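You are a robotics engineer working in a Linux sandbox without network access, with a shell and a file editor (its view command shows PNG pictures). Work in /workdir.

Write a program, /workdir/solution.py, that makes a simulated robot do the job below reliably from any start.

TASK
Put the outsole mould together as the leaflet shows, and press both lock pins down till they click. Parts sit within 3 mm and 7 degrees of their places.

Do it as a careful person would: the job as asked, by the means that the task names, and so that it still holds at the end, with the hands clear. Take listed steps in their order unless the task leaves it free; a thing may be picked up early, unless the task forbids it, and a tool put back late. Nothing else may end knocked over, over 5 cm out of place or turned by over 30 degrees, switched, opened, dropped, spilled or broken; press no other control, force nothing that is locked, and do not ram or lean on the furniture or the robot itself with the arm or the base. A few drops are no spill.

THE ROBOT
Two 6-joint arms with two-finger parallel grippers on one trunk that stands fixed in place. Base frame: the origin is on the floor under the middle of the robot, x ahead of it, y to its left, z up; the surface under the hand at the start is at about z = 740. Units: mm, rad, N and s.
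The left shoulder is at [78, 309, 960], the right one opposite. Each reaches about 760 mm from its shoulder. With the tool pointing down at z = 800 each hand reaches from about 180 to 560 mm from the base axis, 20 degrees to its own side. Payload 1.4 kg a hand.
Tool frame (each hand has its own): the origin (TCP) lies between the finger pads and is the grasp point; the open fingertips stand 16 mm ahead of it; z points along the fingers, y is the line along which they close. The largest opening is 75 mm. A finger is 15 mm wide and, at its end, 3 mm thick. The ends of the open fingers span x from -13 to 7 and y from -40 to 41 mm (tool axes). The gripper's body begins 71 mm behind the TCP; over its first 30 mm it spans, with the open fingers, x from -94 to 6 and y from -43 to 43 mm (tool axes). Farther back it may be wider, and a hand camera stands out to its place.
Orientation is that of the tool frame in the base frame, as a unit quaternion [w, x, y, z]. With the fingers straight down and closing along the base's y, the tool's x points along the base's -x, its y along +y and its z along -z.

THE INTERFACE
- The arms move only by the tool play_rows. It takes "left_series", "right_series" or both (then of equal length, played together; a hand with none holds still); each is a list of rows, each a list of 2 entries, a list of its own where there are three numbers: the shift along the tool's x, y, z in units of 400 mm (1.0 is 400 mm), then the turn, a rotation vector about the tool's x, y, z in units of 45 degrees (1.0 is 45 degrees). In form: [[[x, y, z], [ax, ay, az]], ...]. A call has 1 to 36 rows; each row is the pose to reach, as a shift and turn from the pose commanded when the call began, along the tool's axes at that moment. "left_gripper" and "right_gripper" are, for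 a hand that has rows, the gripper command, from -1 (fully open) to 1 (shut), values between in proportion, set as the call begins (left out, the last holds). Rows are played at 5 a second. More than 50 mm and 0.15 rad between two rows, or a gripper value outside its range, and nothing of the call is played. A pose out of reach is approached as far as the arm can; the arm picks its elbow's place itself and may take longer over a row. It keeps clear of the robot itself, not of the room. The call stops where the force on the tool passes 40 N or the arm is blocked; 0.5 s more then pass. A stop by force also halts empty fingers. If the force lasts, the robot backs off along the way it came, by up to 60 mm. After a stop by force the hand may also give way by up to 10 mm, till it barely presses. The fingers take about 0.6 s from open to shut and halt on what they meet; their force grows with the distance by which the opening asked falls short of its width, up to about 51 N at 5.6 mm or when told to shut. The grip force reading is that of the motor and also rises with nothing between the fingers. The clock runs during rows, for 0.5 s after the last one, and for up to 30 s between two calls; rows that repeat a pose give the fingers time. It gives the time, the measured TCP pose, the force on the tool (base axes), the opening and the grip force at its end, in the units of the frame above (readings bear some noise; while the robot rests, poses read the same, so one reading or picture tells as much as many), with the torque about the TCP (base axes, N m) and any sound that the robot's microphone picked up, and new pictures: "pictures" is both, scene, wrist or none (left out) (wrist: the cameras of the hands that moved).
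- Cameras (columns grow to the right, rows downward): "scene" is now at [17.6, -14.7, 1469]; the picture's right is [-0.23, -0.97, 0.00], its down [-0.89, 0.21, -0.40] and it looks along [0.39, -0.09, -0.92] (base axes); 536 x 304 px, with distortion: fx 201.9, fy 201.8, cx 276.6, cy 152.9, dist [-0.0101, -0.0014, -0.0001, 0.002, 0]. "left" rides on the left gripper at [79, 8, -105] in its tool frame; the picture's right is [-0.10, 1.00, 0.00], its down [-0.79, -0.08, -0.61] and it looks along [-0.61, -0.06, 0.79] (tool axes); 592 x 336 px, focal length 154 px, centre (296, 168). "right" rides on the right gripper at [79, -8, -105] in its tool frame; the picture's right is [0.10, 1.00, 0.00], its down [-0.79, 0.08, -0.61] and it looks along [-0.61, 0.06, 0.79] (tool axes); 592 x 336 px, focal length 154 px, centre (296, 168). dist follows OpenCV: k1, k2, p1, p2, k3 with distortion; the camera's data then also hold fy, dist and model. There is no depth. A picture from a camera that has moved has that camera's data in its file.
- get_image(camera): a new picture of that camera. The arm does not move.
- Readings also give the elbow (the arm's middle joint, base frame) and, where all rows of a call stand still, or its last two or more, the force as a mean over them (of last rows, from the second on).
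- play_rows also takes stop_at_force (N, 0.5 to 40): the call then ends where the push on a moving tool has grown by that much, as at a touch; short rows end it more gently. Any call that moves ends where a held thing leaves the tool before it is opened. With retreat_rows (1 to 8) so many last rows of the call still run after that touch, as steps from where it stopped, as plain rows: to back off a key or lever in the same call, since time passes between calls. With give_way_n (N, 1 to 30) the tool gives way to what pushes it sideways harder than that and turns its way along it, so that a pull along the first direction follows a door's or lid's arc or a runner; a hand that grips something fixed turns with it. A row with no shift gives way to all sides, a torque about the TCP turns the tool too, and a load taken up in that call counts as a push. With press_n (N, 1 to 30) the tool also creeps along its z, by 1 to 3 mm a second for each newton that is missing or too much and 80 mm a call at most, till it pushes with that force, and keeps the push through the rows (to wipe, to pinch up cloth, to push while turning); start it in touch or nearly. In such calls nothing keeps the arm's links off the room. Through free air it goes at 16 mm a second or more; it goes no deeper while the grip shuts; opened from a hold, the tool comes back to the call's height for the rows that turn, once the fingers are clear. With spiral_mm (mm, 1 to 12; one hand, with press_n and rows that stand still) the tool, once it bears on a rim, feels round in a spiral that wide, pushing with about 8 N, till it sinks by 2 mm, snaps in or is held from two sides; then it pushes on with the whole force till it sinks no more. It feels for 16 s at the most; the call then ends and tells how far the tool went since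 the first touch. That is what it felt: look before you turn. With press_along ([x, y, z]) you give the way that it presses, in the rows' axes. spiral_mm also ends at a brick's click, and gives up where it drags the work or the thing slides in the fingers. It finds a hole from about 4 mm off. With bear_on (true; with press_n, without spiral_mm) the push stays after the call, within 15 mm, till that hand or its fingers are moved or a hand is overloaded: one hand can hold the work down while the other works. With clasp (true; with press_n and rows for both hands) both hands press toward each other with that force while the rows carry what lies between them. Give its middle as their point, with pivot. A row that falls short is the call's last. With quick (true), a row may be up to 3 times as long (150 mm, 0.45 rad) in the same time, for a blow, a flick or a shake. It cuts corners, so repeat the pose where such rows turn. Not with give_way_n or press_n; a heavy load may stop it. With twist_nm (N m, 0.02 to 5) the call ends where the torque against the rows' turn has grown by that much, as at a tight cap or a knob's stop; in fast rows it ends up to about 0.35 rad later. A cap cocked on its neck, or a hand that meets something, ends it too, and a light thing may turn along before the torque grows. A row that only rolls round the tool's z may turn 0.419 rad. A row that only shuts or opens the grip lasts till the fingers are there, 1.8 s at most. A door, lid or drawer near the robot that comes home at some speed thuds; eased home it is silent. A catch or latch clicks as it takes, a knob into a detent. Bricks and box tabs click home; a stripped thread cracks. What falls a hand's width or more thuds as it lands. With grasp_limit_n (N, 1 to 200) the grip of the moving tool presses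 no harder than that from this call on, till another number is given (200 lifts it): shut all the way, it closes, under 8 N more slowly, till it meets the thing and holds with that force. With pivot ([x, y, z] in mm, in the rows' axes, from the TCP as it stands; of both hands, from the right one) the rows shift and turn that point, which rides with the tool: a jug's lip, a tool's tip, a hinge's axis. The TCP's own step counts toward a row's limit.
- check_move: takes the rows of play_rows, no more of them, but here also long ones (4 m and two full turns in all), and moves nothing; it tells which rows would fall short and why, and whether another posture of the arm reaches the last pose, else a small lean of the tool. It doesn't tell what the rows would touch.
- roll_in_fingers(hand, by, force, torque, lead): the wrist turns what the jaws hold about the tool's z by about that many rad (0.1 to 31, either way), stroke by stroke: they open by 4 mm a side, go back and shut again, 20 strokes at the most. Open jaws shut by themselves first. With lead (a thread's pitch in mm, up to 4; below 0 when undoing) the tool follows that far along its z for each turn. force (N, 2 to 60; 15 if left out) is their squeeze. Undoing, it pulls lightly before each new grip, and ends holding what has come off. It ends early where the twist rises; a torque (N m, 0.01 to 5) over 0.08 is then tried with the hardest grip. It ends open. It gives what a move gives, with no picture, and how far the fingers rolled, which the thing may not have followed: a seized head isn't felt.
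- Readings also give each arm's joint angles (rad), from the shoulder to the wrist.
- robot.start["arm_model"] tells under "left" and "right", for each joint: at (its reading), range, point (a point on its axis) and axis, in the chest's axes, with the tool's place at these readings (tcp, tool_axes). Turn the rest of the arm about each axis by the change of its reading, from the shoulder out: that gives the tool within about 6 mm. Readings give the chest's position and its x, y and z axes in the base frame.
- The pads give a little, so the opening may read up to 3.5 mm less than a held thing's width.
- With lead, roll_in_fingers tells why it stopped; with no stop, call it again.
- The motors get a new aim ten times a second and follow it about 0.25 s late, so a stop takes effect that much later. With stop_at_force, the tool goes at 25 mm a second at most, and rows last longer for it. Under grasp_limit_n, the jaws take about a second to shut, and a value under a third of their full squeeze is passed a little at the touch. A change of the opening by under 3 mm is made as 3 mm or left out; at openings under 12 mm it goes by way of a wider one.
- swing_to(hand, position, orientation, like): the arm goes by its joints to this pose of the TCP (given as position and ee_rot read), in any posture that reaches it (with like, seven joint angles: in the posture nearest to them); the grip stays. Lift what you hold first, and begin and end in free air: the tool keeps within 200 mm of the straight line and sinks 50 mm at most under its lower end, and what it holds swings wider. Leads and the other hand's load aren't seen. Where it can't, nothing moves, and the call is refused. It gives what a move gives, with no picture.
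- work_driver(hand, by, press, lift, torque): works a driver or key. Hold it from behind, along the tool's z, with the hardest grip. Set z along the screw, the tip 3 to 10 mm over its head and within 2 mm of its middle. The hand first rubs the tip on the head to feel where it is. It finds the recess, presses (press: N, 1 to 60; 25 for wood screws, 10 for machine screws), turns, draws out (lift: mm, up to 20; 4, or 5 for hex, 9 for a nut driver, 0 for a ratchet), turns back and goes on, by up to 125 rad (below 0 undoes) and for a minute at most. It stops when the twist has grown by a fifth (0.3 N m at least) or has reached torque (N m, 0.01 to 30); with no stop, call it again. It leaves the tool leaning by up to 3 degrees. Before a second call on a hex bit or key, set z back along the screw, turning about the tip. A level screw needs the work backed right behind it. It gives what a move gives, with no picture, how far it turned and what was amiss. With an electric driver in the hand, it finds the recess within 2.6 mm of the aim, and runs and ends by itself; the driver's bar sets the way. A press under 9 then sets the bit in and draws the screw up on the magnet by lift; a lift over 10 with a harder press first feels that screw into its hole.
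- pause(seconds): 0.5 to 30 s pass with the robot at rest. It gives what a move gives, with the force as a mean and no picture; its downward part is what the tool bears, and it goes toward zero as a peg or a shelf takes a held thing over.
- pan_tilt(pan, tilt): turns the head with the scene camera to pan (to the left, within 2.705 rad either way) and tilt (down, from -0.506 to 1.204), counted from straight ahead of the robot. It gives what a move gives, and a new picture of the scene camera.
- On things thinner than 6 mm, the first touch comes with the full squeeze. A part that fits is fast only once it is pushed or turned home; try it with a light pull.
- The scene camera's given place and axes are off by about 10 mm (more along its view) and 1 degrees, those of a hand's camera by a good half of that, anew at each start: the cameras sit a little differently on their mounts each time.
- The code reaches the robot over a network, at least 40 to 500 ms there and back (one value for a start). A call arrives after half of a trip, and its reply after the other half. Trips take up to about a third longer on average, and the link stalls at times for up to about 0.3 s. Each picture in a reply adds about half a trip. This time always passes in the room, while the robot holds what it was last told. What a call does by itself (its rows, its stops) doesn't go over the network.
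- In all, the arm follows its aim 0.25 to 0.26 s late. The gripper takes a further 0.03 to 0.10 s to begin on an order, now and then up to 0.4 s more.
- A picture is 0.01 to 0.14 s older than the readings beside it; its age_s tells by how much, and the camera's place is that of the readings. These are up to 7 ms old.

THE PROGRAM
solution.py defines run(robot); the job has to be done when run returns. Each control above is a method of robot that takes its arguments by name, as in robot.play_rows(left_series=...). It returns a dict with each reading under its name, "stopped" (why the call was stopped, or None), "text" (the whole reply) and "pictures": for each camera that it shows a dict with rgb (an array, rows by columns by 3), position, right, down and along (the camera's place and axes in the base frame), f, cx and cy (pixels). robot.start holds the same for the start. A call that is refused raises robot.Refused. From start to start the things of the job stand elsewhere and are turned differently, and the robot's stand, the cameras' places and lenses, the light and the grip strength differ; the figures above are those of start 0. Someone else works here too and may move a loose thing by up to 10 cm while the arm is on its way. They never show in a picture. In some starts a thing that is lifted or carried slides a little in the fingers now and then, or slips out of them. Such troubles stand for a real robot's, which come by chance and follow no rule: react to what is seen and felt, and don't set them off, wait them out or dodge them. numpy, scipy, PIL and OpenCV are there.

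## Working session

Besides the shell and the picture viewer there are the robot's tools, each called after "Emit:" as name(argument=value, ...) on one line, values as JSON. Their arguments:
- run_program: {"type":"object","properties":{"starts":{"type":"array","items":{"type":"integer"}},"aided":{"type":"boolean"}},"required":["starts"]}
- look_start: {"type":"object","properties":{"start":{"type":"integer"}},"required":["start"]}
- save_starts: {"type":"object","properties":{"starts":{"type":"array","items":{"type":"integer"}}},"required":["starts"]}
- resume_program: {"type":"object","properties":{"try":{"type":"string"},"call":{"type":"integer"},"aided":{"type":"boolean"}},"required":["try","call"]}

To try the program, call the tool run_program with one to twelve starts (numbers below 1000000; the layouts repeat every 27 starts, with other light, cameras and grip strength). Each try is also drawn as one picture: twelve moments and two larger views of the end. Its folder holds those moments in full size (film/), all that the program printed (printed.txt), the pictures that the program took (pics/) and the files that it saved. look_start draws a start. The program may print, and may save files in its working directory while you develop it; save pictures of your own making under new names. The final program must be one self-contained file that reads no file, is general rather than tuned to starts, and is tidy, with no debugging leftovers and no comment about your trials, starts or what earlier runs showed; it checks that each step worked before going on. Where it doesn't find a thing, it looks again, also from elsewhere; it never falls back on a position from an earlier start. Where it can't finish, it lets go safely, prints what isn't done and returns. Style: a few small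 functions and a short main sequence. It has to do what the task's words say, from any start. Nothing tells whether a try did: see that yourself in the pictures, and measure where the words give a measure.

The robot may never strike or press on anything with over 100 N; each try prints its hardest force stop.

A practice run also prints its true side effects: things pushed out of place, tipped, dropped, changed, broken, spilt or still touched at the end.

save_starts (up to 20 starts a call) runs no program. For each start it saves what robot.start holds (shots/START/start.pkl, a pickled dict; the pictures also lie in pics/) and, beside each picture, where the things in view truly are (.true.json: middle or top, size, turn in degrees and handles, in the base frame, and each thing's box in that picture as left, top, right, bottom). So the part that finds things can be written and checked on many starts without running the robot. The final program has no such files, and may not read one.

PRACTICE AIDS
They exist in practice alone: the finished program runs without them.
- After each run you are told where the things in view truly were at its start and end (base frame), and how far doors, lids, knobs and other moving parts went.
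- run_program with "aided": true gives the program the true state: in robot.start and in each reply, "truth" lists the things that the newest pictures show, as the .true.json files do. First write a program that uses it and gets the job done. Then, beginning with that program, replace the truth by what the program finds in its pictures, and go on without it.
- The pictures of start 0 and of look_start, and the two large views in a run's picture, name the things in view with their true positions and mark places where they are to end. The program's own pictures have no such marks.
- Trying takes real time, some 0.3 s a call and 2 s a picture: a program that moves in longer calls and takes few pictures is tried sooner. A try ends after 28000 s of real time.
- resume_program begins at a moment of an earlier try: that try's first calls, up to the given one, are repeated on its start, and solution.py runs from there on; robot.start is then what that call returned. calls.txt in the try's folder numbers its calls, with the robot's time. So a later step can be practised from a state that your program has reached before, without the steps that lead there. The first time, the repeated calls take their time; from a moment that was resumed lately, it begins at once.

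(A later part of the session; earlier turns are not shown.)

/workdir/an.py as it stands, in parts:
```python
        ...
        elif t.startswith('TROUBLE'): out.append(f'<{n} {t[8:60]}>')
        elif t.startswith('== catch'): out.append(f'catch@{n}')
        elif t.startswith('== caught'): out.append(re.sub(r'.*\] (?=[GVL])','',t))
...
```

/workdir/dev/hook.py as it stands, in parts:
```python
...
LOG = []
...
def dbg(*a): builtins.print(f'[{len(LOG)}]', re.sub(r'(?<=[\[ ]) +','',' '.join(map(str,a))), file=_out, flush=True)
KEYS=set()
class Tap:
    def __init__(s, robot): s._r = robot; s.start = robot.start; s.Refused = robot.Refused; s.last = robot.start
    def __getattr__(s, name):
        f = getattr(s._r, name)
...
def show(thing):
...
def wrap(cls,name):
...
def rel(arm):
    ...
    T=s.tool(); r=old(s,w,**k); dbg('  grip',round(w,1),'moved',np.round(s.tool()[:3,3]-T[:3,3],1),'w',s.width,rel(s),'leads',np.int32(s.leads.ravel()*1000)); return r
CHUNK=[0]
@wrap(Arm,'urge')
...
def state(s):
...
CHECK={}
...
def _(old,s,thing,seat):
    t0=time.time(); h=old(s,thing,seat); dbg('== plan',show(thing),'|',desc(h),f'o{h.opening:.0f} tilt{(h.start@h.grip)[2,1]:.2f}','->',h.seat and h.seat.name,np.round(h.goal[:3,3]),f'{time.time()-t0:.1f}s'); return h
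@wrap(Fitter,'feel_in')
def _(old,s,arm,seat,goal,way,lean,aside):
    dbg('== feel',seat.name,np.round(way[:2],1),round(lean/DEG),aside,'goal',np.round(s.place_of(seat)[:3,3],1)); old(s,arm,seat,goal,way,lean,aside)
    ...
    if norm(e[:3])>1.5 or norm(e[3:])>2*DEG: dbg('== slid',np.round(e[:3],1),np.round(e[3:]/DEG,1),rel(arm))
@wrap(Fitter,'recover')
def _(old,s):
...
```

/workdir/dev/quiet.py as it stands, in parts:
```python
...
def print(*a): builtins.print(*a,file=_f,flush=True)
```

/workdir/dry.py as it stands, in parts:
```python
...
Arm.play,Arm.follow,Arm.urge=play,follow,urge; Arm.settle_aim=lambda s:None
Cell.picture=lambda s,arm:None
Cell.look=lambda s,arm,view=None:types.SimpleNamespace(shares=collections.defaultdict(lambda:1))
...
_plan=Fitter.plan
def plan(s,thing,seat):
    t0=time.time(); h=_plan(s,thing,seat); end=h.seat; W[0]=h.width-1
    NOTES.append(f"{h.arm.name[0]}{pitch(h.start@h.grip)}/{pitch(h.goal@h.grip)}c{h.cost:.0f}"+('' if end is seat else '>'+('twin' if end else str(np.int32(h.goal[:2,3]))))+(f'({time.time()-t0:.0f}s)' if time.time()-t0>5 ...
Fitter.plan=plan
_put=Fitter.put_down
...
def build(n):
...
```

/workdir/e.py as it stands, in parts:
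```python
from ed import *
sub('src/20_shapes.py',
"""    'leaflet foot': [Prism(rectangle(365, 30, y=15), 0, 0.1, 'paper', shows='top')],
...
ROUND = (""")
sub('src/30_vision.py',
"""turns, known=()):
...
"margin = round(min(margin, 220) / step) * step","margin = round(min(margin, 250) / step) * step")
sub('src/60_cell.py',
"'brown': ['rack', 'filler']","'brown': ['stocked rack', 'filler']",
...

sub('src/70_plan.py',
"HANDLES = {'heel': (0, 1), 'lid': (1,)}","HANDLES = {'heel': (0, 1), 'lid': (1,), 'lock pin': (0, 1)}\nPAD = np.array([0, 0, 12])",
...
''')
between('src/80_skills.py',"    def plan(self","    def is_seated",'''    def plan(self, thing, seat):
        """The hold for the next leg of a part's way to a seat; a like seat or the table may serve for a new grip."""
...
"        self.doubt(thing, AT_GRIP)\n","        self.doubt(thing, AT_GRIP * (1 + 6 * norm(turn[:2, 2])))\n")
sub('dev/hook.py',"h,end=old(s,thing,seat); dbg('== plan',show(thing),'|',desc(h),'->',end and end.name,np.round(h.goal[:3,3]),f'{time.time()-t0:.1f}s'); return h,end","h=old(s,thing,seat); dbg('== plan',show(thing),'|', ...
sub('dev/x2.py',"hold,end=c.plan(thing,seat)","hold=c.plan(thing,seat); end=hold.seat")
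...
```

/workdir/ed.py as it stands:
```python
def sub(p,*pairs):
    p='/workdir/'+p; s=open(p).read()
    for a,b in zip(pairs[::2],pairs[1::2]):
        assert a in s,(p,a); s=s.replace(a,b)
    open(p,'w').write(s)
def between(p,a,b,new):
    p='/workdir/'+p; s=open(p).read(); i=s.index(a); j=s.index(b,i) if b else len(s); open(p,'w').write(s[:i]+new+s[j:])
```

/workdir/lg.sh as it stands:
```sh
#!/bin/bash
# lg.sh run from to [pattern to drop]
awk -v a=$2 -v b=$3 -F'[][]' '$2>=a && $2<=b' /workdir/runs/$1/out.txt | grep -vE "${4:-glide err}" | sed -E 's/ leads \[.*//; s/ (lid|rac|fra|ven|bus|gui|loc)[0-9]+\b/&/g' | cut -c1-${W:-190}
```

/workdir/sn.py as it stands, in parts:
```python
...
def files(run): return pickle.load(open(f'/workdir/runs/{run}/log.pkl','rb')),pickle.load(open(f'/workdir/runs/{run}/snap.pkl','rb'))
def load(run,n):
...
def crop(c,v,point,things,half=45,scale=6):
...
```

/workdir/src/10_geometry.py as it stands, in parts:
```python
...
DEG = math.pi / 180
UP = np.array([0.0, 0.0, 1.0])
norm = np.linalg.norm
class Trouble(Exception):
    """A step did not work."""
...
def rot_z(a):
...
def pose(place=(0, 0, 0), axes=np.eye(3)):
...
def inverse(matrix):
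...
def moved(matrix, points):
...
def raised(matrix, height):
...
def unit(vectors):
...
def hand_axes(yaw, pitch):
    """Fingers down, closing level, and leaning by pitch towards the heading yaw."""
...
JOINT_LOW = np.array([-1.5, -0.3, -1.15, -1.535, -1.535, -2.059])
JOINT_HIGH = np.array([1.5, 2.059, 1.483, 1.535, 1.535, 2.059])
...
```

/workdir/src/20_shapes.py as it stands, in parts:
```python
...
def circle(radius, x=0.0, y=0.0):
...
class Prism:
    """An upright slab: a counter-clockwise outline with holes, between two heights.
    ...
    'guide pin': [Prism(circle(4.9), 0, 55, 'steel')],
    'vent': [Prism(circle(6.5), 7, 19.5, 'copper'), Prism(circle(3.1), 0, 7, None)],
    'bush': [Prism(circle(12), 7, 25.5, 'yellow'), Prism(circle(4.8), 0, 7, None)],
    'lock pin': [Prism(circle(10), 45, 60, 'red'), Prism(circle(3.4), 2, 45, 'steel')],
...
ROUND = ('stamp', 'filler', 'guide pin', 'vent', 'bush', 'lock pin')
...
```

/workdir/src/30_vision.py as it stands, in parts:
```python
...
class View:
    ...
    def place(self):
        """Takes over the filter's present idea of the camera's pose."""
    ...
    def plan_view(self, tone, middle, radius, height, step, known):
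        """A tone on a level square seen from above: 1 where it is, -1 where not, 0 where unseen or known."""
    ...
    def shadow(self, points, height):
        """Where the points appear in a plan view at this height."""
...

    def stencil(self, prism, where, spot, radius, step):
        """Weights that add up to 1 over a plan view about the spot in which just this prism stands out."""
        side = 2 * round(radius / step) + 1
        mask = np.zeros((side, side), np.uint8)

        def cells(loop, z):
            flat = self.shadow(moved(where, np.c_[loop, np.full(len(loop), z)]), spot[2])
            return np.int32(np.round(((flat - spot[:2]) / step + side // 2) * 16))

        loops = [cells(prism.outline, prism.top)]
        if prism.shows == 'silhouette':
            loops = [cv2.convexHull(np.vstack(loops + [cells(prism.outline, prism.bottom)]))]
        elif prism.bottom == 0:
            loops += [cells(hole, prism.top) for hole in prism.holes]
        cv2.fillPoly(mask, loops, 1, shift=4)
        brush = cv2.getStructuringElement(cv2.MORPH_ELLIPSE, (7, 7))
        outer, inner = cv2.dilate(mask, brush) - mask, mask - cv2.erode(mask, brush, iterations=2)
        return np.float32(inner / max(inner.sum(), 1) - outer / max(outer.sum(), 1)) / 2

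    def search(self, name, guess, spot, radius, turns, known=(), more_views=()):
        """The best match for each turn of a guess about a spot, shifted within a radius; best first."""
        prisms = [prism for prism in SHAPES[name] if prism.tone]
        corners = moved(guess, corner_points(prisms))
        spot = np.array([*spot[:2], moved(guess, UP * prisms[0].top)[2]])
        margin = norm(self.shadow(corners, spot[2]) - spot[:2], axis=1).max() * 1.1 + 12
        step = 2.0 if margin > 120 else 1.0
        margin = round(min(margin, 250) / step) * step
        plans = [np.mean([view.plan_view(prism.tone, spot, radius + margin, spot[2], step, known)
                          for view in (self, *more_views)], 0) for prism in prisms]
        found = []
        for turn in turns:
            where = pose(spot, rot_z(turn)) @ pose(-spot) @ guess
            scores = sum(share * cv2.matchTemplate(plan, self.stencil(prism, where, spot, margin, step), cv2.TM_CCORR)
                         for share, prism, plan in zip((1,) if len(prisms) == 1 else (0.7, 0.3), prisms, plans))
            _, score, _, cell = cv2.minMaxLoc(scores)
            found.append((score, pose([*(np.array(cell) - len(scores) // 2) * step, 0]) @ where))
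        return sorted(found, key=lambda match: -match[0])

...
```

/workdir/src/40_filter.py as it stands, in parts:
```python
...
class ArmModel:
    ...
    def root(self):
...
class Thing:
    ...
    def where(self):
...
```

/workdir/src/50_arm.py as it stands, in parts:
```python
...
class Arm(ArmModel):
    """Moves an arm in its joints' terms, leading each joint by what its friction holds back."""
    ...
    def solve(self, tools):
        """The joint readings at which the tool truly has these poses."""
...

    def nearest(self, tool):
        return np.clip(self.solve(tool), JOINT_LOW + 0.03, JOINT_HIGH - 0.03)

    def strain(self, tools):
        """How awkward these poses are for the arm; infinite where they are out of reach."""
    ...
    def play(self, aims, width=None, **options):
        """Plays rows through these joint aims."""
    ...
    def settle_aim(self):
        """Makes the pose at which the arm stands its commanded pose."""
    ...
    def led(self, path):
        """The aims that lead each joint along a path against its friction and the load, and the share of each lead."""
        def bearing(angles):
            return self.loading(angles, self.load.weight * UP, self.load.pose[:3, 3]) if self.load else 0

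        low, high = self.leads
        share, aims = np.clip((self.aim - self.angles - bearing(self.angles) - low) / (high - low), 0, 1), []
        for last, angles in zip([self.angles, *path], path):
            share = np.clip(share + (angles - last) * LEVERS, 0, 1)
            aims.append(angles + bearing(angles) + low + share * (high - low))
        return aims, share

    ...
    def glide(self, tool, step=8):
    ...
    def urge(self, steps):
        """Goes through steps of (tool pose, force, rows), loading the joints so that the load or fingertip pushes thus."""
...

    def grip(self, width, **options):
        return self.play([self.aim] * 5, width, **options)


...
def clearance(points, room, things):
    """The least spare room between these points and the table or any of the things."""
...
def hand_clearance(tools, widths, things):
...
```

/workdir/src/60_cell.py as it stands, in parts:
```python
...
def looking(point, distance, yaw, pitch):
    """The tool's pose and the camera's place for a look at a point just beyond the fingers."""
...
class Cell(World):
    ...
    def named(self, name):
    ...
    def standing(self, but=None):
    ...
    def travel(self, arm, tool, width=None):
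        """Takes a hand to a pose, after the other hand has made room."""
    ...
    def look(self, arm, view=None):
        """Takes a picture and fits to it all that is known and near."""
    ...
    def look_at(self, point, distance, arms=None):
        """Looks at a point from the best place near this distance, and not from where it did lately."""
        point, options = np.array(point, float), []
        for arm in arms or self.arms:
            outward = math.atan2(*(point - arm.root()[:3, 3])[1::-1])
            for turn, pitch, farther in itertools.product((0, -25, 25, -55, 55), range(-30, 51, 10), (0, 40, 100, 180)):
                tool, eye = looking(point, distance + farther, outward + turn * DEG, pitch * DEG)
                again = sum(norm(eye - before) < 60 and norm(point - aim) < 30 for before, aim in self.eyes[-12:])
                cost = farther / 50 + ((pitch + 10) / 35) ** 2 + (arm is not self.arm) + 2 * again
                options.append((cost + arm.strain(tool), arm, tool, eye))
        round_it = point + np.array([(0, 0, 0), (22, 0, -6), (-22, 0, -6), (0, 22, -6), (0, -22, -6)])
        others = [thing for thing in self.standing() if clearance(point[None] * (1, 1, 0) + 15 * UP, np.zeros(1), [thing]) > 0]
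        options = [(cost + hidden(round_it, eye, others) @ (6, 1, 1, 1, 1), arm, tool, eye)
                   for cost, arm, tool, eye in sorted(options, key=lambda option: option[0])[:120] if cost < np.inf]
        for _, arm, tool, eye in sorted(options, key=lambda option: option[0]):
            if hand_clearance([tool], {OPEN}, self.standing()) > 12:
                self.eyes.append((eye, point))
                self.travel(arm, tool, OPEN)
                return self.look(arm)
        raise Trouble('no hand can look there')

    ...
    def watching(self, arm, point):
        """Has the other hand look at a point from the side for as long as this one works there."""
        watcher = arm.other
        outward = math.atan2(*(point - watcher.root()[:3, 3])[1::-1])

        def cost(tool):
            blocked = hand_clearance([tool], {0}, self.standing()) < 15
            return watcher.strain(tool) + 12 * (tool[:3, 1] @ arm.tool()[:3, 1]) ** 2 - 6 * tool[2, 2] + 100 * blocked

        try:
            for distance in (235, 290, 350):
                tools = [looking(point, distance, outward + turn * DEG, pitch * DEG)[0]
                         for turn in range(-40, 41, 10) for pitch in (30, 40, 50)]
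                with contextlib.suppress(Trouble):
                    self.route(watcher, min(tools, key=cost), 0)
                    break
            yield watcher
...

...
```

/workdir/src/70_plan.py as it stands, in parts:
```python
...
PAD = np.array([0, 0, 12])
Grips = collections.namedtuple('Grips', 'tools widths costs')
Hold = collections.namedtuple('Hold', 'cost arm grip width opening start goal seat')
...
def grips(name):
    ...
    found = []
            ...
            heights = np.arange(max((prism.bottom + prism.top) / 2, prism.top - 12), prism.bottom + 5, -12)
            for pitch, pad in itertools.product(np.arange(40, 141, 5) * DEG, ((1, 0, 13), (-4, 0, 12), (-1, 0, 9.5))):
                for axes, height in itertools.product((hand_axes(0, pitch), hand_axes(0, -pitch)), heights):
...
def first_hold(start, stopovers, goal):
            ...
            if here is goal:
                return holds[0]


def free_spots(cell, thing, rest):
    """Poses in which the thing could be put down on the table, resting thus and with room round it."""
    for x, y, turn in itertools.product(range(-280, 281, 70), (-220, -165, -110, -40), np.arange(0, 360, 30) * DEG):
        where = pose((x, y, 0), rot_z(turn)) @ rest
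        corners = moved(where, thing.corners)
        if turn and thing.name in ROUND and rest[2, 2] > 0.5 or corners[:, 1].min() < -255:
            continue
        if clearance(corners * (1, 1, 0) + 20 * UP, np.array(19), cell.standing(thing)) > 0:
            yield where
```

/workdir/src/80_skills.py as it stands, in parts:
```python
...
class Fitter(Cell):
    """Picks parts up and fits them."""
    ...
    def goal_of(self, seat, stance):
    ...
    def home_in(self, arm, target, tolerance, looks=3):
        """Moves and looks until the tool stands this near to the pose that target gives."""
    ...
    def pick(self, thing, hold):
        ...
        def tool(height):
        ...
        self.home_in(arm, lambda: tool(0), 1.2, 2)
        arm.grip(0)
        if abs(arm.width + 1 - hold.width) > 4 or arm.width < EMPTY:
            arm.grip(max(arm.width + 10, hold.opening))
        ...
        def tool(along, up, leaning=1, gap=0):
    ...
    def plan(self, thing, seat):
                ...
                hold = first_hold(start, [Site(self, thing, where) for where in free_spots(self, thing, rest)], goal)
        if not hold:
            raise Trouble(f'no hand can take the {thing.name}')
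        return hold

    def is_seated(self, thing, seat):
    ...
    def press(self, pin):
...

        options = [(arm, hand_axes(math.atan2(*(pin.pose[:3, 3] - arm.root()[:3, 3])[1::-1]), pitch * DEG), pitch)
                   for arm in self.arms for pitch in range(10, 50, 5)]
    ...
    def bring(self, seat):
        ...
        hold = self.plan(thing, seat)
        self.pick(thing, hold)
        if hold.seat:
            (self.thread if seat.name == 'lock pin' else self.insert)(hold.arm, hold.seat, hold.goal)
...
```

Emit:
resume_program(try="044_start3", call=213, aided=true)

```text
start 3: the program ran to its end; ended at 496 s after 1 calls; force stops 0; side effects: none; picture: runs/048_start3/film.png
truly, at the start (base frame, mm): heel tread plate middle [488.0, -467.0, 752.0], turned 100.0 degrees; arch tread plate middle [397.0, -370.0, 747.0], turned -170.0 degrees; ball tread plate middle [498.0, -324.0, 747.0], turned 2.0 degrees; toe tread plate middle [617.0, -387.0, 747.0], turned 166.0 degrees; size stamp middle [517.0, -251.0, 750.0], turned 77.0 degrees; heel filler middle [574.0, -310.0, 745.0], turned -144.0 degrees; mould frame middle [484.0, -87.0, 751.0], turned -92.0 degrees; mould lid middle [540.0, 111.0, 755.0], turned 2.0 degrees; guide pin middle [667.0, 235.0, 782.0], turned -90.0 degrees; air vent middle [453.0, 235.0, 776.0], turned -90.0 degrees; guide pin middle [627.0, 235.0, 782.0], turned -90.0 degrees; air vent middle [419.0, 235.0, 776.0], turned -90.0 degrees; pouring bush middle [493.0, 235.0, 779.0], turned -90.0 degrees; lock pin middle [393.0, 29.0, 750.0], turned 109.0 degrees; lock pin middle [696.0, 323.0, 750.0], turned -152.0 degrees; yellow sandal middle [477.0, 495.0, 760.0], turned -5.0 degrees
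truly, at the end (base frame, mm): heel tread plate middle [598.0, -37.0, 775.0], turned -91.0 degrees; arch tread plate middle [598.0, -79.0, 770.0], turned -90.0 degrees; ball tread plate middle [596.0, -114.0, 770.0], turned -90.0 degrees; toe tread plate middle [734.0, -423.0, 747.0], turned -46.0 degrees; heel filler middle [574.0, -310.0, 745.0], turned -144.0 degrees; mould frame middle [484.0, -87.0, 751.0], turned -92.0 degrees; mould lid middle [540.0, 111.0, 755.0], turned 2.0 degrees; guide pin middle [667.0, 235.0, 782.0], turned -90.0 degrees; air vent middle [453.0, 235.0, 776.0], turned -90.0 degrees; guide pin middle [627.0, 235.0, 782.0], turned -90.0 degrees; air vent middle [419.0, 235.0, 776.0], turned -90.0 degrees; pouring bush middle [493.0, 235.0, 779.0], turned -90.0 degrees; lock pin middle [393.0, 29.0, 750.0], turned 109.0 degrees; lock pin middle [696.0, 323.0, 750.0], turned -152.0 degrees; yellow sandal middle [477.0, 495.0, 760.0], turned -5.0 degrees; shoe box right lid wing middle [431.0, 673.0, 741.0], turned to 0.0 degrees (shut 90.0, open 0.0)
truly, parts that move: shoe box right lid wing turns from 90 (shut) to 0 (open) degrees: 0 at the start, 0 to 0 on the way, 0 at the end
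0.0 36.7 [([734.0, -423.0, 747.0], -46.0, 0)]
```

```bash
cd /workdir && python3 - <<'E'
from ed import *
sub('src/80_skills.py',"        arm.grip(0)\n","        arm.squeeze()\n")
sub('src/50_arm.py','''    def grip(self, width, **options):
        return self.play([self.aim] * 5, width, **options)
''','''    def grip(self, width):
        self.play([self.aim] * 5, width)

    def squeeze(self):
        """Shuts the fingers gently before it shuts them hard, as a blow can fling a tapering part away."""
        for limit, rows in ((15, 7), (200, 3)):
            self.play([self.aim] * rows, 0, grasp_limit_n=limit)
''')
sub('dev/hook.py',"CHUNK=[0]","""@wrap(Arm,'squeeze')
def _(old,s):
    T=s.tool(); old(s); dbg('  grip 0 moved',np.round(s.tool()[:3,3]-T[:3,3],1),'w',s.width,rel(s))
CHUNK=[0]""")
E
W=210 ./lg.sh 044_start1 863 945 "glide err|look|recover" | cut -c1-210 | head -24; echo;  W=210 ./lg.sh 044_start5 708 765 "glide err|recover" | sed -E 's/ (bas|rac|bus|gui|fra|lid)[0-9]+//g' | head -40
```

```text
[863] == seated False vent [59.8 0.8 51.3] yaw 0.3 up [0. -0.1] true err [123.5 116.8 54. ] yaw 185 tilt 90
[863] ===== 10 vent t 1606.8
[868]  recognise [-65. -118. 0.] vent@-14:0.66 vent@-149:0.57 vent@44:0.49 -> vent [-60.7 -104.7 6.6] yaw -105.0 up [-14.8 -55.3] true err [0.5 1.9 -0.5] yaw 185 tilt 90
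[868] TROUBLE no hand can take the vent
[874]  recognise [-63. -119. 0.] vent@-2:0.89 vent@-25:0.80 vent@140:0.54 -> vent [-64.3 -104.8 6.6] yaw -90.0 up [-0. -57.3] true err [-0.6 1.5 -0.5] yaw 185 tilt 90
[874] TROUBLE no hand can take the vent
[879]  recognise [-63. -118. 0.] vent@-22:0.53 vent@27:0.51 vent@-154:0.48 -> vent [-71.7 -129.1 6.6] yaw 55.0 up [32.9 46.9] true err [-2.4 -5.1 -0.5] yaw 185 tilt 90
[879] TROUBLE no hand can take the vent
[884]  recognise [-63. -119. 0.] vent@-171:0.93 vent@-0:0.86 vent@-164:0.83 -> vent [-67.8 -105.4 6.6] yaw -80.0 up [9.9 -56.4] true err [-2.4 1. -0.5] yaw 185 tilt 90
[884] TROUBLE no hand can take the vent
[889]  recognise [-63. -119. 0.] vent@-124:0.57 vent@-12:0.53 vent@-36:0.43 -> None
[900]  recognise [-345. 90. 34.] vent@175:0.00 vent@-5:0.00 vent@50:0.00 -> None
[910]  recognise [-375. -264. 0.] vent@84:0.67 vent@179:0.57 vent@-180:0.57 -> vent [-383. -261.1 6.6] yaw 5.0 up [57.1 5. ] true err [-309.6 -144.3 -0.5] yaw 185 tilt 90
[910] TROUBLE no hand can take the vent
[915]  recognise [-247. -264. 0.] vent@0:0.38 vent@-176:0.25 vent@-1:0.22 -> None
[927]  recognise [227. 161. 0.] vent@70:0.60 vent@120:0.58 vent@-90:0.47 -> vent [216.3 170.2 6.6] yaw -25.0 up [51.9 -24.2] true err [-3.1 5.1 -0.5] yaw 94 tilt 90
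[927] TROUBLE no hand can take the vent
[932]  recognise [233. 156. 0.] vent@-145:0.64 vent@130:0.56 vent@35:0.53 -> None
[936]  recognise [-63. -119. 0.] vent@168:0.72 vent@-161:0.71 vent@-0:0.50 -> vent [-59.6 -130.7 6.6] yaw 110.0 up [-19.6 53.8] true err [0.7 -5.6 -0.5] yaw 185 tilt 90
[936] TROUBLE no hand can take the vent
[941]  recognise [-64. -120. 0.] vent@-158:0.62 vent@-0:0.59 vent@-165:0.57 -> vent [-69.4 -106.5 6.6] yaw -65.0 up [24.2 -51.9] true err [-1.6 0.6 -0.5] yaw 185 tilt 90
[941] TROUBLE no hand can take the vent
[944] TROUBLE the vent is not in its place

[708] look r [58. -4. 139.] inn [0.4 0.3 0.2] ven87 ven0 loc74 loc66 q3 -0.3 | 
[708] == seated False vent [57. 0.2 51. ] yaw -0.2 up [-0. -0.3] true err [46.7 70.1 53.7] yaw -56 tilt 90
[708] ===== 10 vent t 1434.3
[711] look l [-297. -109. 171.] inn [-0.3 -0. 0. ] q3 0.1 | 
[713] look l [-330. 91. 71.] inn [0.2 0.2 0.3] q3 -0.1 | 
[715] look l [-236. 144. 71.] inn [1. 0.1 0.4] q3 -0.4 | 
[717] look l [-2. -51. 99.] inn [0.2 -0.1 -0.1] ven60 loc35 q3 -0.1 | 
[717]  recognise [8. -72. 0.] vent@-76:0.81 vent@-0:0.79 vent@-68:0.75 -> vent [-3.9 -76.5 6.6] yaw 20.0 up [53.8 19.6] true err [-5.1 -3.2 -0.5] yaw -56 tilt 90
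[717] TROUBLE no hand can take the vent
[722] look l [5. -68. 100.] inn [-1.3 0. -0.4] ven73 loc77 loc44 q3 -0.4 | 
[722]  recognise [7. -72. 0.] vent@0:0.79 vent@55:0.72 vent@-130:0.58 -> vent [6.3 -73.2 0. ] yaw 0.0 up [0. 0.] true err [-3.9 -3.2 2.8] yaw -56 tilt 90
[722] == plan vent [5.4 -74.5 -0. ] yaw -0.4 up [0. -0.] true err [-4.9 -4.5 2.7] yaw -56 tilt 90 | r c4.5 w13 p25/26 y90/121 o25 tilt0.00 -> vent [58. 1. 50.] 0.1s
[726] look r [5. -80. 60.] inn [0.1 -0.9 -0.9] loc89 loc70 ven31 q3 -0.2 | 
[726] TROUBLE the vent is not where it was
[731] look r [12. -81. 101.] inn [-0.5 1.1 1. ] ven99 loc61 loc73 q3 -0.2 | 
[731]  recognise [10. -72. 0.] vent@-36:0.76 vent@-22:0.73 vent@-10:0.69 -> vent [-1.7 -81.2 6.6] yaw 45.0 up [40.5 40.5] true err [-5.1 -4.3 -0.5] yaw -56 tilt 90
[731] TROUBLE no hand can take the vent
[736] look r [9. -69. 70.] inn [1.2 -0.6 -1. ] loc61 q3 -0.2 | 
[736]  recognise [21. -19. 58.] -> None
[736]  recognise [8. -72. 0.] vent@129:0.77 vent@124:0.70 vent@-90:0.57 -> vent [-1.7 -80. 6.6] yaw 40.0 up [43.9 36.8] true err [-4.6 -3.7 -0.5] yaw -56 tilt 90
[736] TROUBLE no hand can take the vent
[741] look r [8. -79. 70.] inn [-0.7 0.2 1.2] ven30 loc73 q3 0.2 | 
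[741]  recognise [10. -72. 0.] vent@109:0.57 vent@108:0.57 vent@-28:0.49 -> vent [-3.8 -77. 6.6] yaw 20.0 up [53.8 19.6] true err [-4.9 -3.6 -0.5] yaw -56 tilt 90
[741] TROUBLE no hand can take the vent
[746] look r [27. -82. 97.] inn [-0.6 -0.3 -0.6] ven44 loc45 loc68 q3 0.1 | 
[746]  recognise [10. -72. 0.] vent@-78:0.96 vent@107:0.77 vent@140:0.69 -> vent [22.5 -66.6 6.6] yaw -160.0 up [-53.8 -19.6] true err [3. 0.1 -0.5] yaw -56 tilt 90
[746] TROUBLE no hand can take the vent
[751] look r [22. -67. 100.] inn [1. 0.4 0.2] q3 -0.4 | 
[751]  recognise [9. -72. 0.] vent@0:0.68 vent@170:0.63 vent@175:0.58 -> vent [13.8 -70.6 0. ] yaw 0.0 up [0. 0.] true err [3.6 -0.6 2.8] yaw -56 tilt 90
[751] == plan vent [11.9 -70.8 0. ] yaw -0.1 up [0. -0.] true err [1.6 -0.8 2.8] yaw -56 tilt 90 | l c6.5 w13 p35/36 y90/60 o25 tilt0.00 -> vent [58. 1. 50.] 0.4s
[754] look l [11. -78. 64.] inn [0.2 -0.5 -0.2] ven37 loc86 loc52 ven18 q3 0.3 | 
[754] TROUBLE the vent is not where it was
[759] look l [-2. -92. 97.] inn [-0. 1.1 0.9] ven64 loc81 loc37 q3 0.3 | 
[759]  recognise [7. -72. 0.] vent@-0:0.66 vent@-80:0.66 vent@122:0.61 -> vent [21.5 -68.9 6.6] yaw -170.0 up [-56.4 -9.9] true err [1.6 -0.6 -0.5] yaw -56 tilt 90
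[759] TROUBLE no hand can take the vent
[762] TROUBLE the vent is not in its place
```

```bash
cd /workdir && cat core.py && python3 - <<'E'
from ed import *
sub('dry.py',"Cell.picture=lambda s,arm:None","""Cell.picture=lambda s,arm:types.SimpleNamespace(arm=arm)
Arm.creep=lambda s,tool,point,tol:s.glide(tool)
_thread=Fitter.thread
def thread(s,arm,seat,stance): _thread(s,arm,seat,stance); arm.angles=arm.aim=arm.nearest(s.goal_of(seat,stance)@inverse(arm.load.pose))
Fitter.thread=thread""")
E
cat par.sh; ls shots; time ./par.sh 2>&1 | head -5
```

```text
import glob,pickle,sys,time
for f in sorted(glob.glob('/workdir/src/*.py')): exec(compile(open(f).read(),f,'exec'))
from mont import mont
np.set_printoptions(precision=2,suppress=True,linewidth=190)
def drawview(world,view,things,scale=2,gain=1.3,meas=False):
    im=cv2.resize(np.clip(view.rgb[...,::-1]*gain,0,255).astype(np.uint8),None,fx=scale,fy=scale,interpolation=cv2.INTER_CUBIC)
    for t in things:
        rows,tones=world.visible_edges(view,t) if t else world.finger_edges(view)
        if not len(rows): continue
        px=view.pixels(rows[:,0]); r,n,o,c,s=world.measure(view,t,world.covariance,0)
        for (x,y),oo,cc in zip(px,o,c):
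            cv2.circle(im,(int(((x+.5)*scale-.5)*16),int(((y+.5)*scale-.5)*16)),12,(0,255,0) if cc>.3 and abs(oo)<1 else (0,0,255),-1,cv2.LINE_AA,4)
    return im
def robot2world(B): return pose((0,0,-740),rot_z(90*DEG))@pose((-B[0],-B[1]-12,0))
#!/bin/bash
# par.sh runs variant...
export OMP_NUM_THREADS=1 OPENBLAS_NUM_THREADS=1; R=$1; shift
printf '%s\0' "$@" | xargs -0 -P2 -I{} sh -c 'python3 /workdir/replay.py "$0" "$1" 2>&1 | tail -4' $R {}
0
1
10
11
12
13
14
15
16
17
18
19
2
27
28
29
3
30
34
4
5
54
6
7
8
9
  File "/workdir/replay.py", line 80, in <module>
    P0=dict(P);H0=dict(HOOK);E0={k:v.copy() for k,v in ARM_ERRORS.items()}
            ^
NameError: name 'P' is not defined. Did you mean: 'UP'?
real	0m0.727s
user	0m0.666s
sys	0m0.063s
```

```bash
cd /workdir && export OMP_NUM_THREADS=1 OPENBLAS_NUM_THREADS=1; (python3 dry.py "lock pin,stamp" 0 1 2 3 4 5 6 7 8 9 > d1.txt 2>&1 &  python3 dry.py "lock pin,stamp" 10 11 12 13 14 15 16 17 18 19 > d2.txt 2>&1; wait); cat d1.txt d2.txt | cut -c1-260; python3 - <<'E'
from dry import *
for n in list(range(20))+[27,28,29,30,34,54]:
    c,B=build(n); s=''
    for t in c.named('lock pin'):
        h,p=moved(t.pose,(0,0,52.5)),t.pose[:3,3]
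        r=lambda q:min(norm((q-a.root()[:3,3])[:2]) for a in c.arms)
        s+=f' head {np.int32(h[:2])} r{r(h):.0f} tip r{r(p):.0f} |'
    print(n,np.int32(B[:2]),s)
E
```

```text
0 [547 -89] loc l40/40c19>[ 122 -220] o32w20t0.0 r-35/55c8 o32w20t-0.0 q-1.1 | loc **no hand can take the lock pin**
1 [547 -89] loc l0/0c14>[ -24 -193] o32w20t0.0 r-35/55c8 o32w20t-0.0 q-0.9 | loc l-5/-5c14>[-325 -246](6s) o32w20t0.0 l-35/55c8 o32w20t0.0
2 [497 110] sta r40/40c6 L12 q-1.0 | loc l15/15c15>[-210 -217] o19w7t0.0 l-35/55c8 o32w20t0.0 q-1.0 | loc l-35/55c8 o32w20t0.0
3 [597 -89] sta r35/35c5 | loc r15/15c15>[ 185 -246] o32w20t0.0 r-35/55c8 o32w20t-0.0 q-1.1 | loc l0/0c28>[-325 -246] o19w7t-0.5 l-35/55c9 o32w20t0.0 q-1.1
4 [547 -89] sta r25/25c4 | loc **no hand can take the lock pin** | loc l0/0c15>[-325 -246] o19w7t0.0 l-35/55c8 o32w20t-0.0 q-1.1
5 [497  60] loc l30/30c19>[ 262 -220] o19w7t0.0 r-35/55c8 o32w20t-0.0 q-1.1 | loc l0/0c13>[-210 -217] o32w20t0.0 l-35/55c8 o32w20t0.0 q-0.8
6 [547 -39] loc l0/0c24>[-255 -246] o19w7t0.5 l-35/55c9 o32w20t-0.0 q-0.9 | loc l-5/-5c15>[-325 -246](6s) o32w20t0.0 l-35/55c8 o32w20t-0.0
7 [447  10] sta r20/20c3 | loc l15/15c14>[ 192 -220] o32w20t0.0 r-35/55c8 o32w20t-0.0 q-1.0 | loc l10/10c14>[ 192 -220] o32w20t0.0 r-35/55c8 o32w20t-0.0 q-0.9
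8 [447  10] sta r20/20c4 | loc l20/20c15>[ 192 -220] o19w7t0.0 r-35/55c8 o32w20t-0.0 q-1.0 | loc l0/0c15>[ 122 -220](5s) o32w20t0.0 r-35/55c8 o32w20t-0.0 q-0.9
9 [547  10] loc **no hand can take the lock pin** | loc l-5/-5c15>[-255 -246](6s) o19w7t0.0 l-35/55c8 o32w20t-0.0
10 [547  10] loc l20/20c15>[ 192 -220] o32w20t0.0 r-35/55c8 o32w20t-0.0 q-1.1 | loc l5/5c14>[ 115 -193] o32w20t0.0 r-35/55c8 o32w20t-0.0 q-1.1
11 [547  60] loc l20/20c15>[ 185 -193] o19w7t0.0 r-35/55c8 o32w20t-0.0 q-1.1 | loc l0/0c14>[-185 -246](5s) o32w20t0.0 l-35/55c8 o32w20t0.0
12 [547 110] sta r45/45c8 L8 q-1.1 | loc r-35/55c11 o32w20t0.0 q-1.1 | loc l-25/65c11 o32w20t0.0 q-0.9
13 [447  60] sta r25/25c4 | loc l10/10c18>[-210 -217] o32w20t0.3 l-35/55c7 o32w20t0.0 q-1.1 | loc l0/0c14>[-210 -217](6s) o32w20t0.0 l-35/55c8 o32w20t-0.0
14 [547  60] sta r40/40c7 L12 q-1.1 | loc l50/50c18>[ 332 -220] o32w20t0.0 r-35/55c8 o32w20t-0.0 q-1.0 | loc l0/0c16>[-157 -220] o19w7t0.0 l-25/65c12 o32w20t-0.0
15 [547 -39] sta r30/30c4 | loc l15/15c15>[  24 -246] o32w20t0.0 r-35/55c8 o32w20t0.0 q-1.1 | loc l0/0c15>[-255 -246](5s) o19w7t0.0 l-35/55c8 o32w20t0.0
16 [447 -89] loc l20/20c19>[-236 -210] o19w7t0.3 l-25/65c11 o32w20t-0.0 q-1.1 | loc l0/0c14>[  52 -220] o32w20t0.0 r-35/55c8 o32w20t-0.0 q-1.0
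17 [497 -39] sta r20/20c3 | loc l-35/55c8 o32w20t0.0
18 [447 -39] sta r20/20c4 q-1.1 | loc l5/5c14>[ 122 -220] o32w20t0.0 r-35/55c8 o32w20t-0.0 q-1.0 | loc l10/10c14>[ 122 -220] o32w20t0.0 r-35/55c8 o32w20t-0.0 q-0.9
19 [547  60] sta r40/40c7 L12 q-1.1 | loc l10/10c14>[-185 -246] o32w20t0.0 l-35/55c8 o32w20t0.0 | loc l-10/-10c16>[-157 -220] o19w7t0.0 l-25/65c12 o32w20t-0.0
0 [547 -89]  head [-190  198] r713 tip r748 | head [-209  111] r625 tip r677 |
1 [547 -89]  head [-420 -201] r287 tip r278 | head [-386 -144] r343 tip r382 |
2 [497 110]  head [-151 -208] r232 tip r207 | head [-158   71] r509 tip r464 |
3 [597 -89]  head [-125 -183] r441 tip r414 | head [-431   88] r627 tip r651 |
4 [547 -89]  head [-357  -19] r469 tip r420 | head [-259  238] r738 tip r696 |
5 [497  60]  head [-426  -73] r408 tip r358 | head [-315  118] r561 tip r607 |
6 [547 -39]  head [-422 -149] r347 tip r340 | head [-243  108] r603 tip r603 |
7 [447  10]  head [-445  -62] r360 tip r406 | head [-395   87] r487 tip r536 |
8 [447  10]  head [-445   -4] r413 tip r437 | head [-129   73] r488 tip r535 |
9 [547  10]  head [-70 -67] r474 tip r445 | head [-316 -209] r279 tip r244 |
10 [547  10]  head [-393   14] r512 tip r563 | head [-403 -126] r378 tip r426 |
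11 [547  60]  head [-470 -184] r380 tip r355 | head [-173    0] r492 tip r544 |
12 [547 110]  head [ -20 -227] r310 tip r362 | head [-171 -175] r312 tip r261 |
13 [447  60]  head [-470 -205] r294 tip r264 | head [-259  166] r554 tip r542 |
14 [547  60]  head [-316  166] r658 tip r708 | head [-365 -117] r390 tip r440 |
15 [547 -39]  head [-377   21] r510 tip r463 | head [-369 -176] r312 tip r265 |
16 [447 -89]  head [-382 -162] r225 tip r277 | head [-113  127] r584 tip r558 |
17 [497 -39]  head [-179 -203] r283 tip r245 |
18 [447 -39]  head [-177 -232] r224 tip r275 | head [-421   66] r461 tip r508 |
19 [547  60]  head [-100  -82] r428 tip r378 | head [-298 -180] r312 tip r359 |
27 [547 -89]  head [-190  198] r713 tip r748 | head [-209  111] r625 tip r677 |
28 [547 -89]  head [-420 -201] r287 tip r278 | head [-386 -144] r343 tip r382 |
29 [497 110]  head [-151 -208] r232 tip r207 | head [-158   71] r509 tip r464 |
30 [597 -89]  head [-125 -183] r441 tip r414 | head [-431   88] r627 tip r651 |
34 [447  10]  head [-445  -62] r360 tip r406 | head [-395   87] r487 tip r536 |
54 [547 -89]  head [-190  198] r713 tip r748 | head [-209  111] r625 tip r677 |
```

```bash
cd /workdir && cat > t26.py <<'E'
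from dry import *
for n in (0,4,9):
    c,B=build(n); pins=c.named('lock pin'); arm=c.arms[1]
    t=pins[0] if n in(0,9) else pins[1]
    if n==0: t=max(pins,key=lambda t:t.pose[1,3])
    axis=t.pose[:3,2]; print(n,'pin',np.round(t.pose[:3,3]),np.round(axis,2),'root',np.round(arm.root()[:3,3]),[ (x.name,np.round(x.pose[:3,3])) for x in c.named('leaflet')])
    if n==9: continue
    res=[];push=[]
    obst=c.standing(t)
    for h,w in ((57,20),(52,20),(47,20),(35,7),(20,7),(8,7)):
        p=moved(t.pose,(0,0,h)); out=math.atan2(*(p-arm.root()[:3,3])[1::-1])
        for yaw,pitch,roll,pad in itertools.product(range(-30,31,10),range(40,76,5),range(-110,111,10),((1,0,13),(5,0,14),(-5,0,14))):
            A=hand_axes(out+yaw*DEG,pitch*DEG)@rot_z(roll*DEG); T=pose(p-A@pad,A); q=arm.solve(T)
            if abs(A[:,1]@axis)<.5 and np.minimum(q-JOINT_LOW,JOINT_HIGH-q).min()>.02 and hand_clearance([T],{w+10},obst)>0: res.append((round(q[2],2),h,yaw,pitch,roll,pad))
            if pad[0]==1:
              for tip in ((7,0,16),(-8,0,16)):
                T=pose(p+UP*w/2-A@tip,A); q=arm.solve(T)
                if np.minimum(q-JOINT_LOW,JOINT_HIGH-q).min()>.02 and hand_clearance([T],{0},obst)>0: push.append((round(q[2],2),h,yaw,pitch,roll,tip))
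    print(' pinch',sorted(res,reverse=True)[:6]); print(' push',sorted(push,reverse=True)[:6])
E
python3 t26.py
```

```text
0 pin [-220.  242.   10.] [ 0.56 -0.83  0.  ] root [-390. -487.  220.] [('leaflet', array([  0., 200.,   0.]))]
 pinch []
 push [(np.float64(-0.4), 57, -20, 65, 90, (7, 0, 16)), (np.float64(-0.42), 57, -20, 65, 80, (7, 0, 16)), (np.float64(-0.43), 57, 20, 60, -100, (7, 0, 16)), (np.float64(-0.43), 57, -20, 60, 100, (7, 0, 16)), (np.float64(-0.44), 57, -20, 65, 70, (7, 0, 16)), (np.float64(-0.45), 57, 30, 70, -70, (7, 0, 16))]
4 pin [-297.  202.   10.] [0.72 0.69 0.  ] root [-390. -487.  220.] [('leaflet', array([  0., 200.,   0.]))]
 pinch [(np.float64(-0.75), 8, -20, 55, 40, (5, 0, 14)), (np.float64(-0.87), 8, -30, 55, 40, (5, 0, 14)), (np.float64(-1.01), 8, -20, 50, 40, (5, 0, 14)), (np.float64(-1.04), 8, 20, 40, -90, (5, 0, 14)), (np.float64(-1.07), 20, -30, 55, 40, (5, 0, 14))]
 push [(np.float64(-0.48), 8, -10, 55, 90, (7, 0, 16)), (np.float64(-0.52), 8, 0, 55, 100, (7, 0, 16)), (np.float64(-0.52), 8, 0, 55, 100, (-8, 0, 16)), (np.float64(-0.52), 8, -10, 55, 80, (7, 0, 16)), (np.float64(-0.53), 20, -10, 55, 100, (7, 0, 16)), (np.float64(-0.53), 8, 20, 60, -50, (7, 0, 16))]
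9 pin [-122.  -74.   10.] [0.99 0.14 0.  ] root [-290. -487.  220.] [('leaflet', array([  0., 200.,   0.]))]
```

```bash
cd /workdir && cat > t27.py <<'E'
from sn import *
ims=[]
for run,n,p in (('044_start1',874,(-64,-119,6)),('044_start1',884,(-64,-119,6)),('044_start5',746,(10,-71,6)),('044_start5',754,(10,-71,6))):
    c,a,v=load(run,n); ims.append(crop(c,v,p,[],25,6))
for run,ns in (('044_start5',range(425,440)),('044_start5',range(490,505)),('044_start1',range(520,530)),('044_start1',range(55,70))):
    S=files(run)[1]; k=[n for n in ns if n in S and any(t[2] for t in S[n]['things'])]; c,a,v=load(run,k[-1]); ims.append(crop(c,v,moved(a.load.where(),a.load.middle),[a.load],25,6))
cv2.imwrite('v/a.png',np.vstack([np.hstack(ims[:4]),np.hstack(ims[4:])]))
E
python3 t27.py
```

```text
(no output)
```

View /workdir/v/a.png

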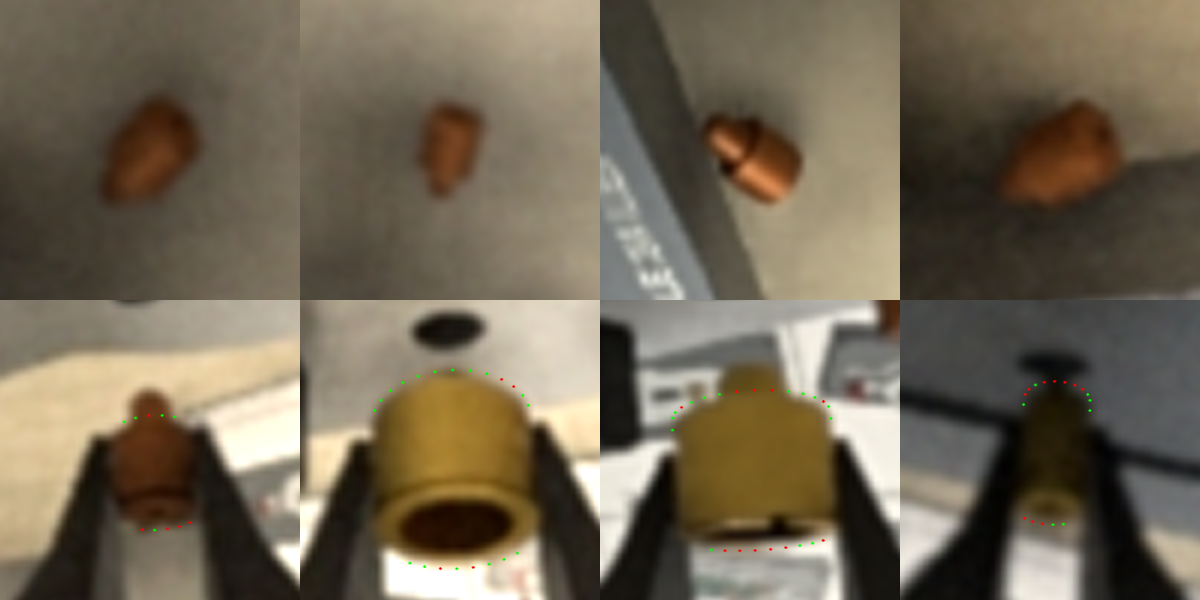

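```bash
cd /workdir && python3 - <<'E'
from ed import *
sub('src/20_shapes.py',"Prism(circle(3.1), 0, 7, None)]","Prism(circle(3.1), 0.5, 7, 'copper')]","Prism(circle(4.8), 0, 7, None)]","Prism(circle(4.8), 0.5, 7, 'yellow')]")
between('src/30_vision.py',"    def stencil(self, prism","        brush =",'''    def stencil(self, prisms, where, spot, radius, step):
        """Weights that add up to 1 over a plan view about the spot in which just these prisms stand out."""
        side = 2 * round(radius / step) + 1
        mask = np.zeros((side, side), np.uint8)

        def cells(loop, z):
            flat = self.shadow(moved(where, np.c_[loop, np.full(len(loop), z)]), spot[2])
            return np.int32(np.round(((flat - spot[:2]) / step + side // 2) * 16))

        for prism in prisms:
            loops = [cells(prism.outline, prism.top)]
            if prism.shows == 'silhouette':
                loops = [cv2.convexHull(np.vstack(loops + [cells(prism.outline, prism.bottom)]))]
            elif prism.bottom == 0:
                loops += [cells(hole, prism.top) for hole in prism.holes]
            cv2.fillPoly(mask, loops, 1, shift=4)
''')
between('src/30_vision.py',"        plans = [np.mean(","            _, score, _, cell",'''        tones = {prism.tone: [like for like in prisms if like.tone == prism.tone] for prism in prisms}
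        plans = [np.mean([view.plan_view(tone, spot, radius + margin, spot[2], step, known)
                          for view in (self, *more_views)], 0) for tone in tones]
        found = []
        for turn in turns:
            where = pose(spot, rot_z(turn)) @ pose(-spot) @ guess
            scores = sum(share * cv2.matchTemplate(plan, self.stencil(alike, where, spot, margin, step), cv2.TM_CCORR)
                         for share, alike, plan in zip((1,) if len(tones) == 1 else (0.7, 0.3), tones.values(), plans))
''')
sub('src/70_plan.py',"""            for pitch, pad in itertools.product(np.arange(40, 141, 5) * DEG, ((1, 0, 13), (-4, 0, 12), (-1, 0, 9.5))):""",
"""            for pitch, pad in itertools.product(np.arange(40, 141, 5) * DEG, ROD_PADS):""",
"Grips = collections","ROD_PADS = ((1, 0, 13), (-4, 0, 12), (-1, 0, 9.5), (-7, 0, 13.5), (4, 0, 13.5))\nGrips = collections")
sub('src/80_skills.py',"""        if not hold:
            raise Trouble(f'no hand can take the {thing.name}')
        return hold
""",'''        return hold

    def drag(self, thing):
        """Presses the side of the shut fingertips on a part that no hand can take, and draws it to a better place."""
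        others, corners = self.standing(thing), moved(thing.pose, thing.corners)
        crown = moved(inverse(thing.pose), corners[corners[:, 2] > corners[:, 2].max() - 0.5].mean(0))
        top = moved(thing.pose, crown)

        def cost(shift):
            rooms = [clearance(corners + shift * share + 15 * UP, np.zeros(1), others) for share in (0.25, 0.5, 0.75, 1)]
            reach = min(norm((top + shift - arm.root()[:3, 3])[:2]) for arm in self.arms)
            rolling = thing.name in ROUND and norm(np.cross(unit(shift), thing.pose[:3, 2]))
            return max(reach - 560, 0) / 4 - rooms[-1] - 5 * min(*rooms, 0) + 8 * rolling + max(-200 - top[1] - shift[1], 0)

        def tool(axes, shift):
            return pose(moved(thing.pose, crown) + shift - axes @ (0, 0, 16), axes)

        shift = min((rot_z(turn) @ (70, 0, 0) for turn in np.arange(0, 360, 10) * DEG), key=cost)
        options = []
        for arm, turn, pitch, roll in itertools.product(self.arms, (-20, 0, 20), range(0, 66, 5), (-90, 90)):
            axes = hand_axes(arm.bearing(top) + turn * DEG, pitch * DEG) @ rot_z(roll * DEG)
            tools = np.array([tool(axes, step) for step in (25 * UP, -3 * UP, shift / 2, shift)])
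            if arm.strain(tools).max() < np.inf and hand_clearance(tools, {0}, others) > 0:
                options.append((arm.strain(tools).max() + pitch / 10, arm, axes))
        if not options:
            raise Trouble(f'no hand can reach the {thing.name}')
        _, arm, axes = min(options, key=lambda option: option[0])
        self.travel(arm, tool(axes, 25 * UP), 0)
        self.look(arm)
        self.home_in(arm, lambda: tool(axes, 6 * UP), 1.5)
        down, along = -5 * UP, 2 * unit(shift)
        arm.urge([(tool(axes, 0), 0 * UP, 4), (tool(axes, -UP), down, 3), (tool(axes, shift - UP), down + along, 22)])
        arm.settle_aim()
        arm.glide(raised(arm.tool(), 25))
        thing.pose = pose(shift) @ thing.pose
''',"""        self.pick(thing, hold)
        if hold.seat:""","""        if not hold:
            return self.drag(thing)
        self.pick(thing, hold)
        if hold.seat:""",
"hand_axes(math.atan2(*(pin.pose[:3, 3] - arm.root()[:3, 3])[1::-1]), pitch * DEG)","hand_axes(arm.bearing(pin.pose[:3, 3]), pitch * DEG)")
sub('src/50_arm.py',"    def nearest(self, tool):",'''    def bearing(self, point):
        """The heading from the shoulder to a point."""
        return math.atan2(*(point - self.root()[:3, 3])[1::-1])

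    def nearest(self, tool):''',"        def bearing(angles):","        def carrying(angles):","- bearing(self.angles)","- carrying(self.angles)","angles + bearing(angles)","angles + carrying(angles)")
sub('src/60_cell.py',"            outward = math.atan2(*(point - arm.root()[:3, 3])[1::-1])\n","","looking(point, distance + farther, outward + turn","looking(point, distance + farther, arm.bearing(point) + turn",
"        outward = math.atan2(*(point - watcher.root()[:3, 3])[1::-1])\n","","looking(point, distance, outward + turn","looking(point, distance, watcher.bearing(point) + turn")
sub('dry.py',"h=_plan(s,thing,seat); end=h.seat","h=_plan(s,thing,seat)\n    if not h: NOTES.append(f'DRAG from {np.int32(thing.pose[:2,3])}'); return h\n    end=h.seat")
sub('dev/hook.py',"h=old(s,thing,seat); dbg('== plan'","h=old(s,thing,seat)\n    if not h: dbg('== no plan',show(thing)); return h\n    dbg('== plan'",
"@wrap(Fitter,'recover')","""@wrap(Fitter,'drag')
def _(old,s,thing):
    CHECK['drag',len(LOG)]=(len(LOG),state(s)); dbg('== drag',show(thing)); old(s,thing); dbg('== dragged',show(thing))
@wrap(Fitter,'recover')""")
sub('an.py',"        elif t.startswith('== catch')","        elif t.startswith('== drag '): out.append(f'DRAG@{n}')\n        elif t.startswith('STOPPED'): out.append(f'STOP@{n}')\n        elif t.startswith('== catch')")
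E
export OMP_NUM_THREADS=1 OPENBLAS_NUM_THREADS=1; (python3 dry.py "lock pin" 0 4 9 > d1.txt 2>&1 &  python3 dry.py "all" 9 17 > d2.txt 2>&1; wait); cat d1.txt d2.txt | cut -c1-600
```

```text
0 [547 -89] loc l40/40c19>[ 122 -220](7s) o32w20t0.0 r-35/55c8 o32w20t-0.0 q-1.1 | loc DRAG from [-220  241] hit-3 l45/45c29>[ 122 -220](5s) o26w7t-0.3 r-35/55c8 o32w20t-0.0 q-0.8
4 [547 -89] loc DRAG from [-296  202] **no hand can reach the lock pin** | loc l0/0c15>[-325 -246] o19w7t0.0 l-35/55c8 o32w20t-0.0 q-1.1
9 [547  10] loc l0/0c23>[-185 -246](10s) o19w7t0.5 l-35/55c8 o32w20t-0.0 q-0.9 | loc l-5/-5c15>[-255 -246](7s) o19w7t0.0 l-35/55c8 o32w20t-0.0 q-0.9
9 [547  10] arc r45/45c11 q-1.1 | hee r45/45c13(6s) q-1.1 | bal r35/35c9 q-1.1 | toe r35/35c11 | fil l30/30c5 q-0.9 | gui l45/45c7 L12 q-1.1 | gui l30/30c4 q-1.1 | fra r30/30c8 L12 q-0.9 | lid l45/45c10 L12 | ven l40/40c6 | ven l25/25c4 L12 | bus l30/30c4 | loc l0/0c23>[-185 -246](11s) o19w7t0.5 l-35/55c8 o32w20t-0.0 q-0.9 | loc l-5/-5c15>[-255 -246](8s) o19w7t0.0 l-35/55c8 o32w20t-0.0 q-0.9
17 [497 -39] sta r20/20c3 | arc r20/20c5 L12 | hee r30/30c8 q-1.1 | bal r20/20c6 q-0.8 | toe r25/25c14>[210 -40] r15/15c8 | fil r25/25c4 L12 | gui l45/45c6 L12 q-1.1 | gui l20/20c3 q-0.9 | fra r-20/-20c13 L12 q-1.1 | lid l35/35c7 L12 | ven l35/35c6 L12 q-1.1 | ven l20/20c4 L12 q-1.1 | bus l25/25c4 L12 | loc l-35/55c8 o32w20t0.0
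```

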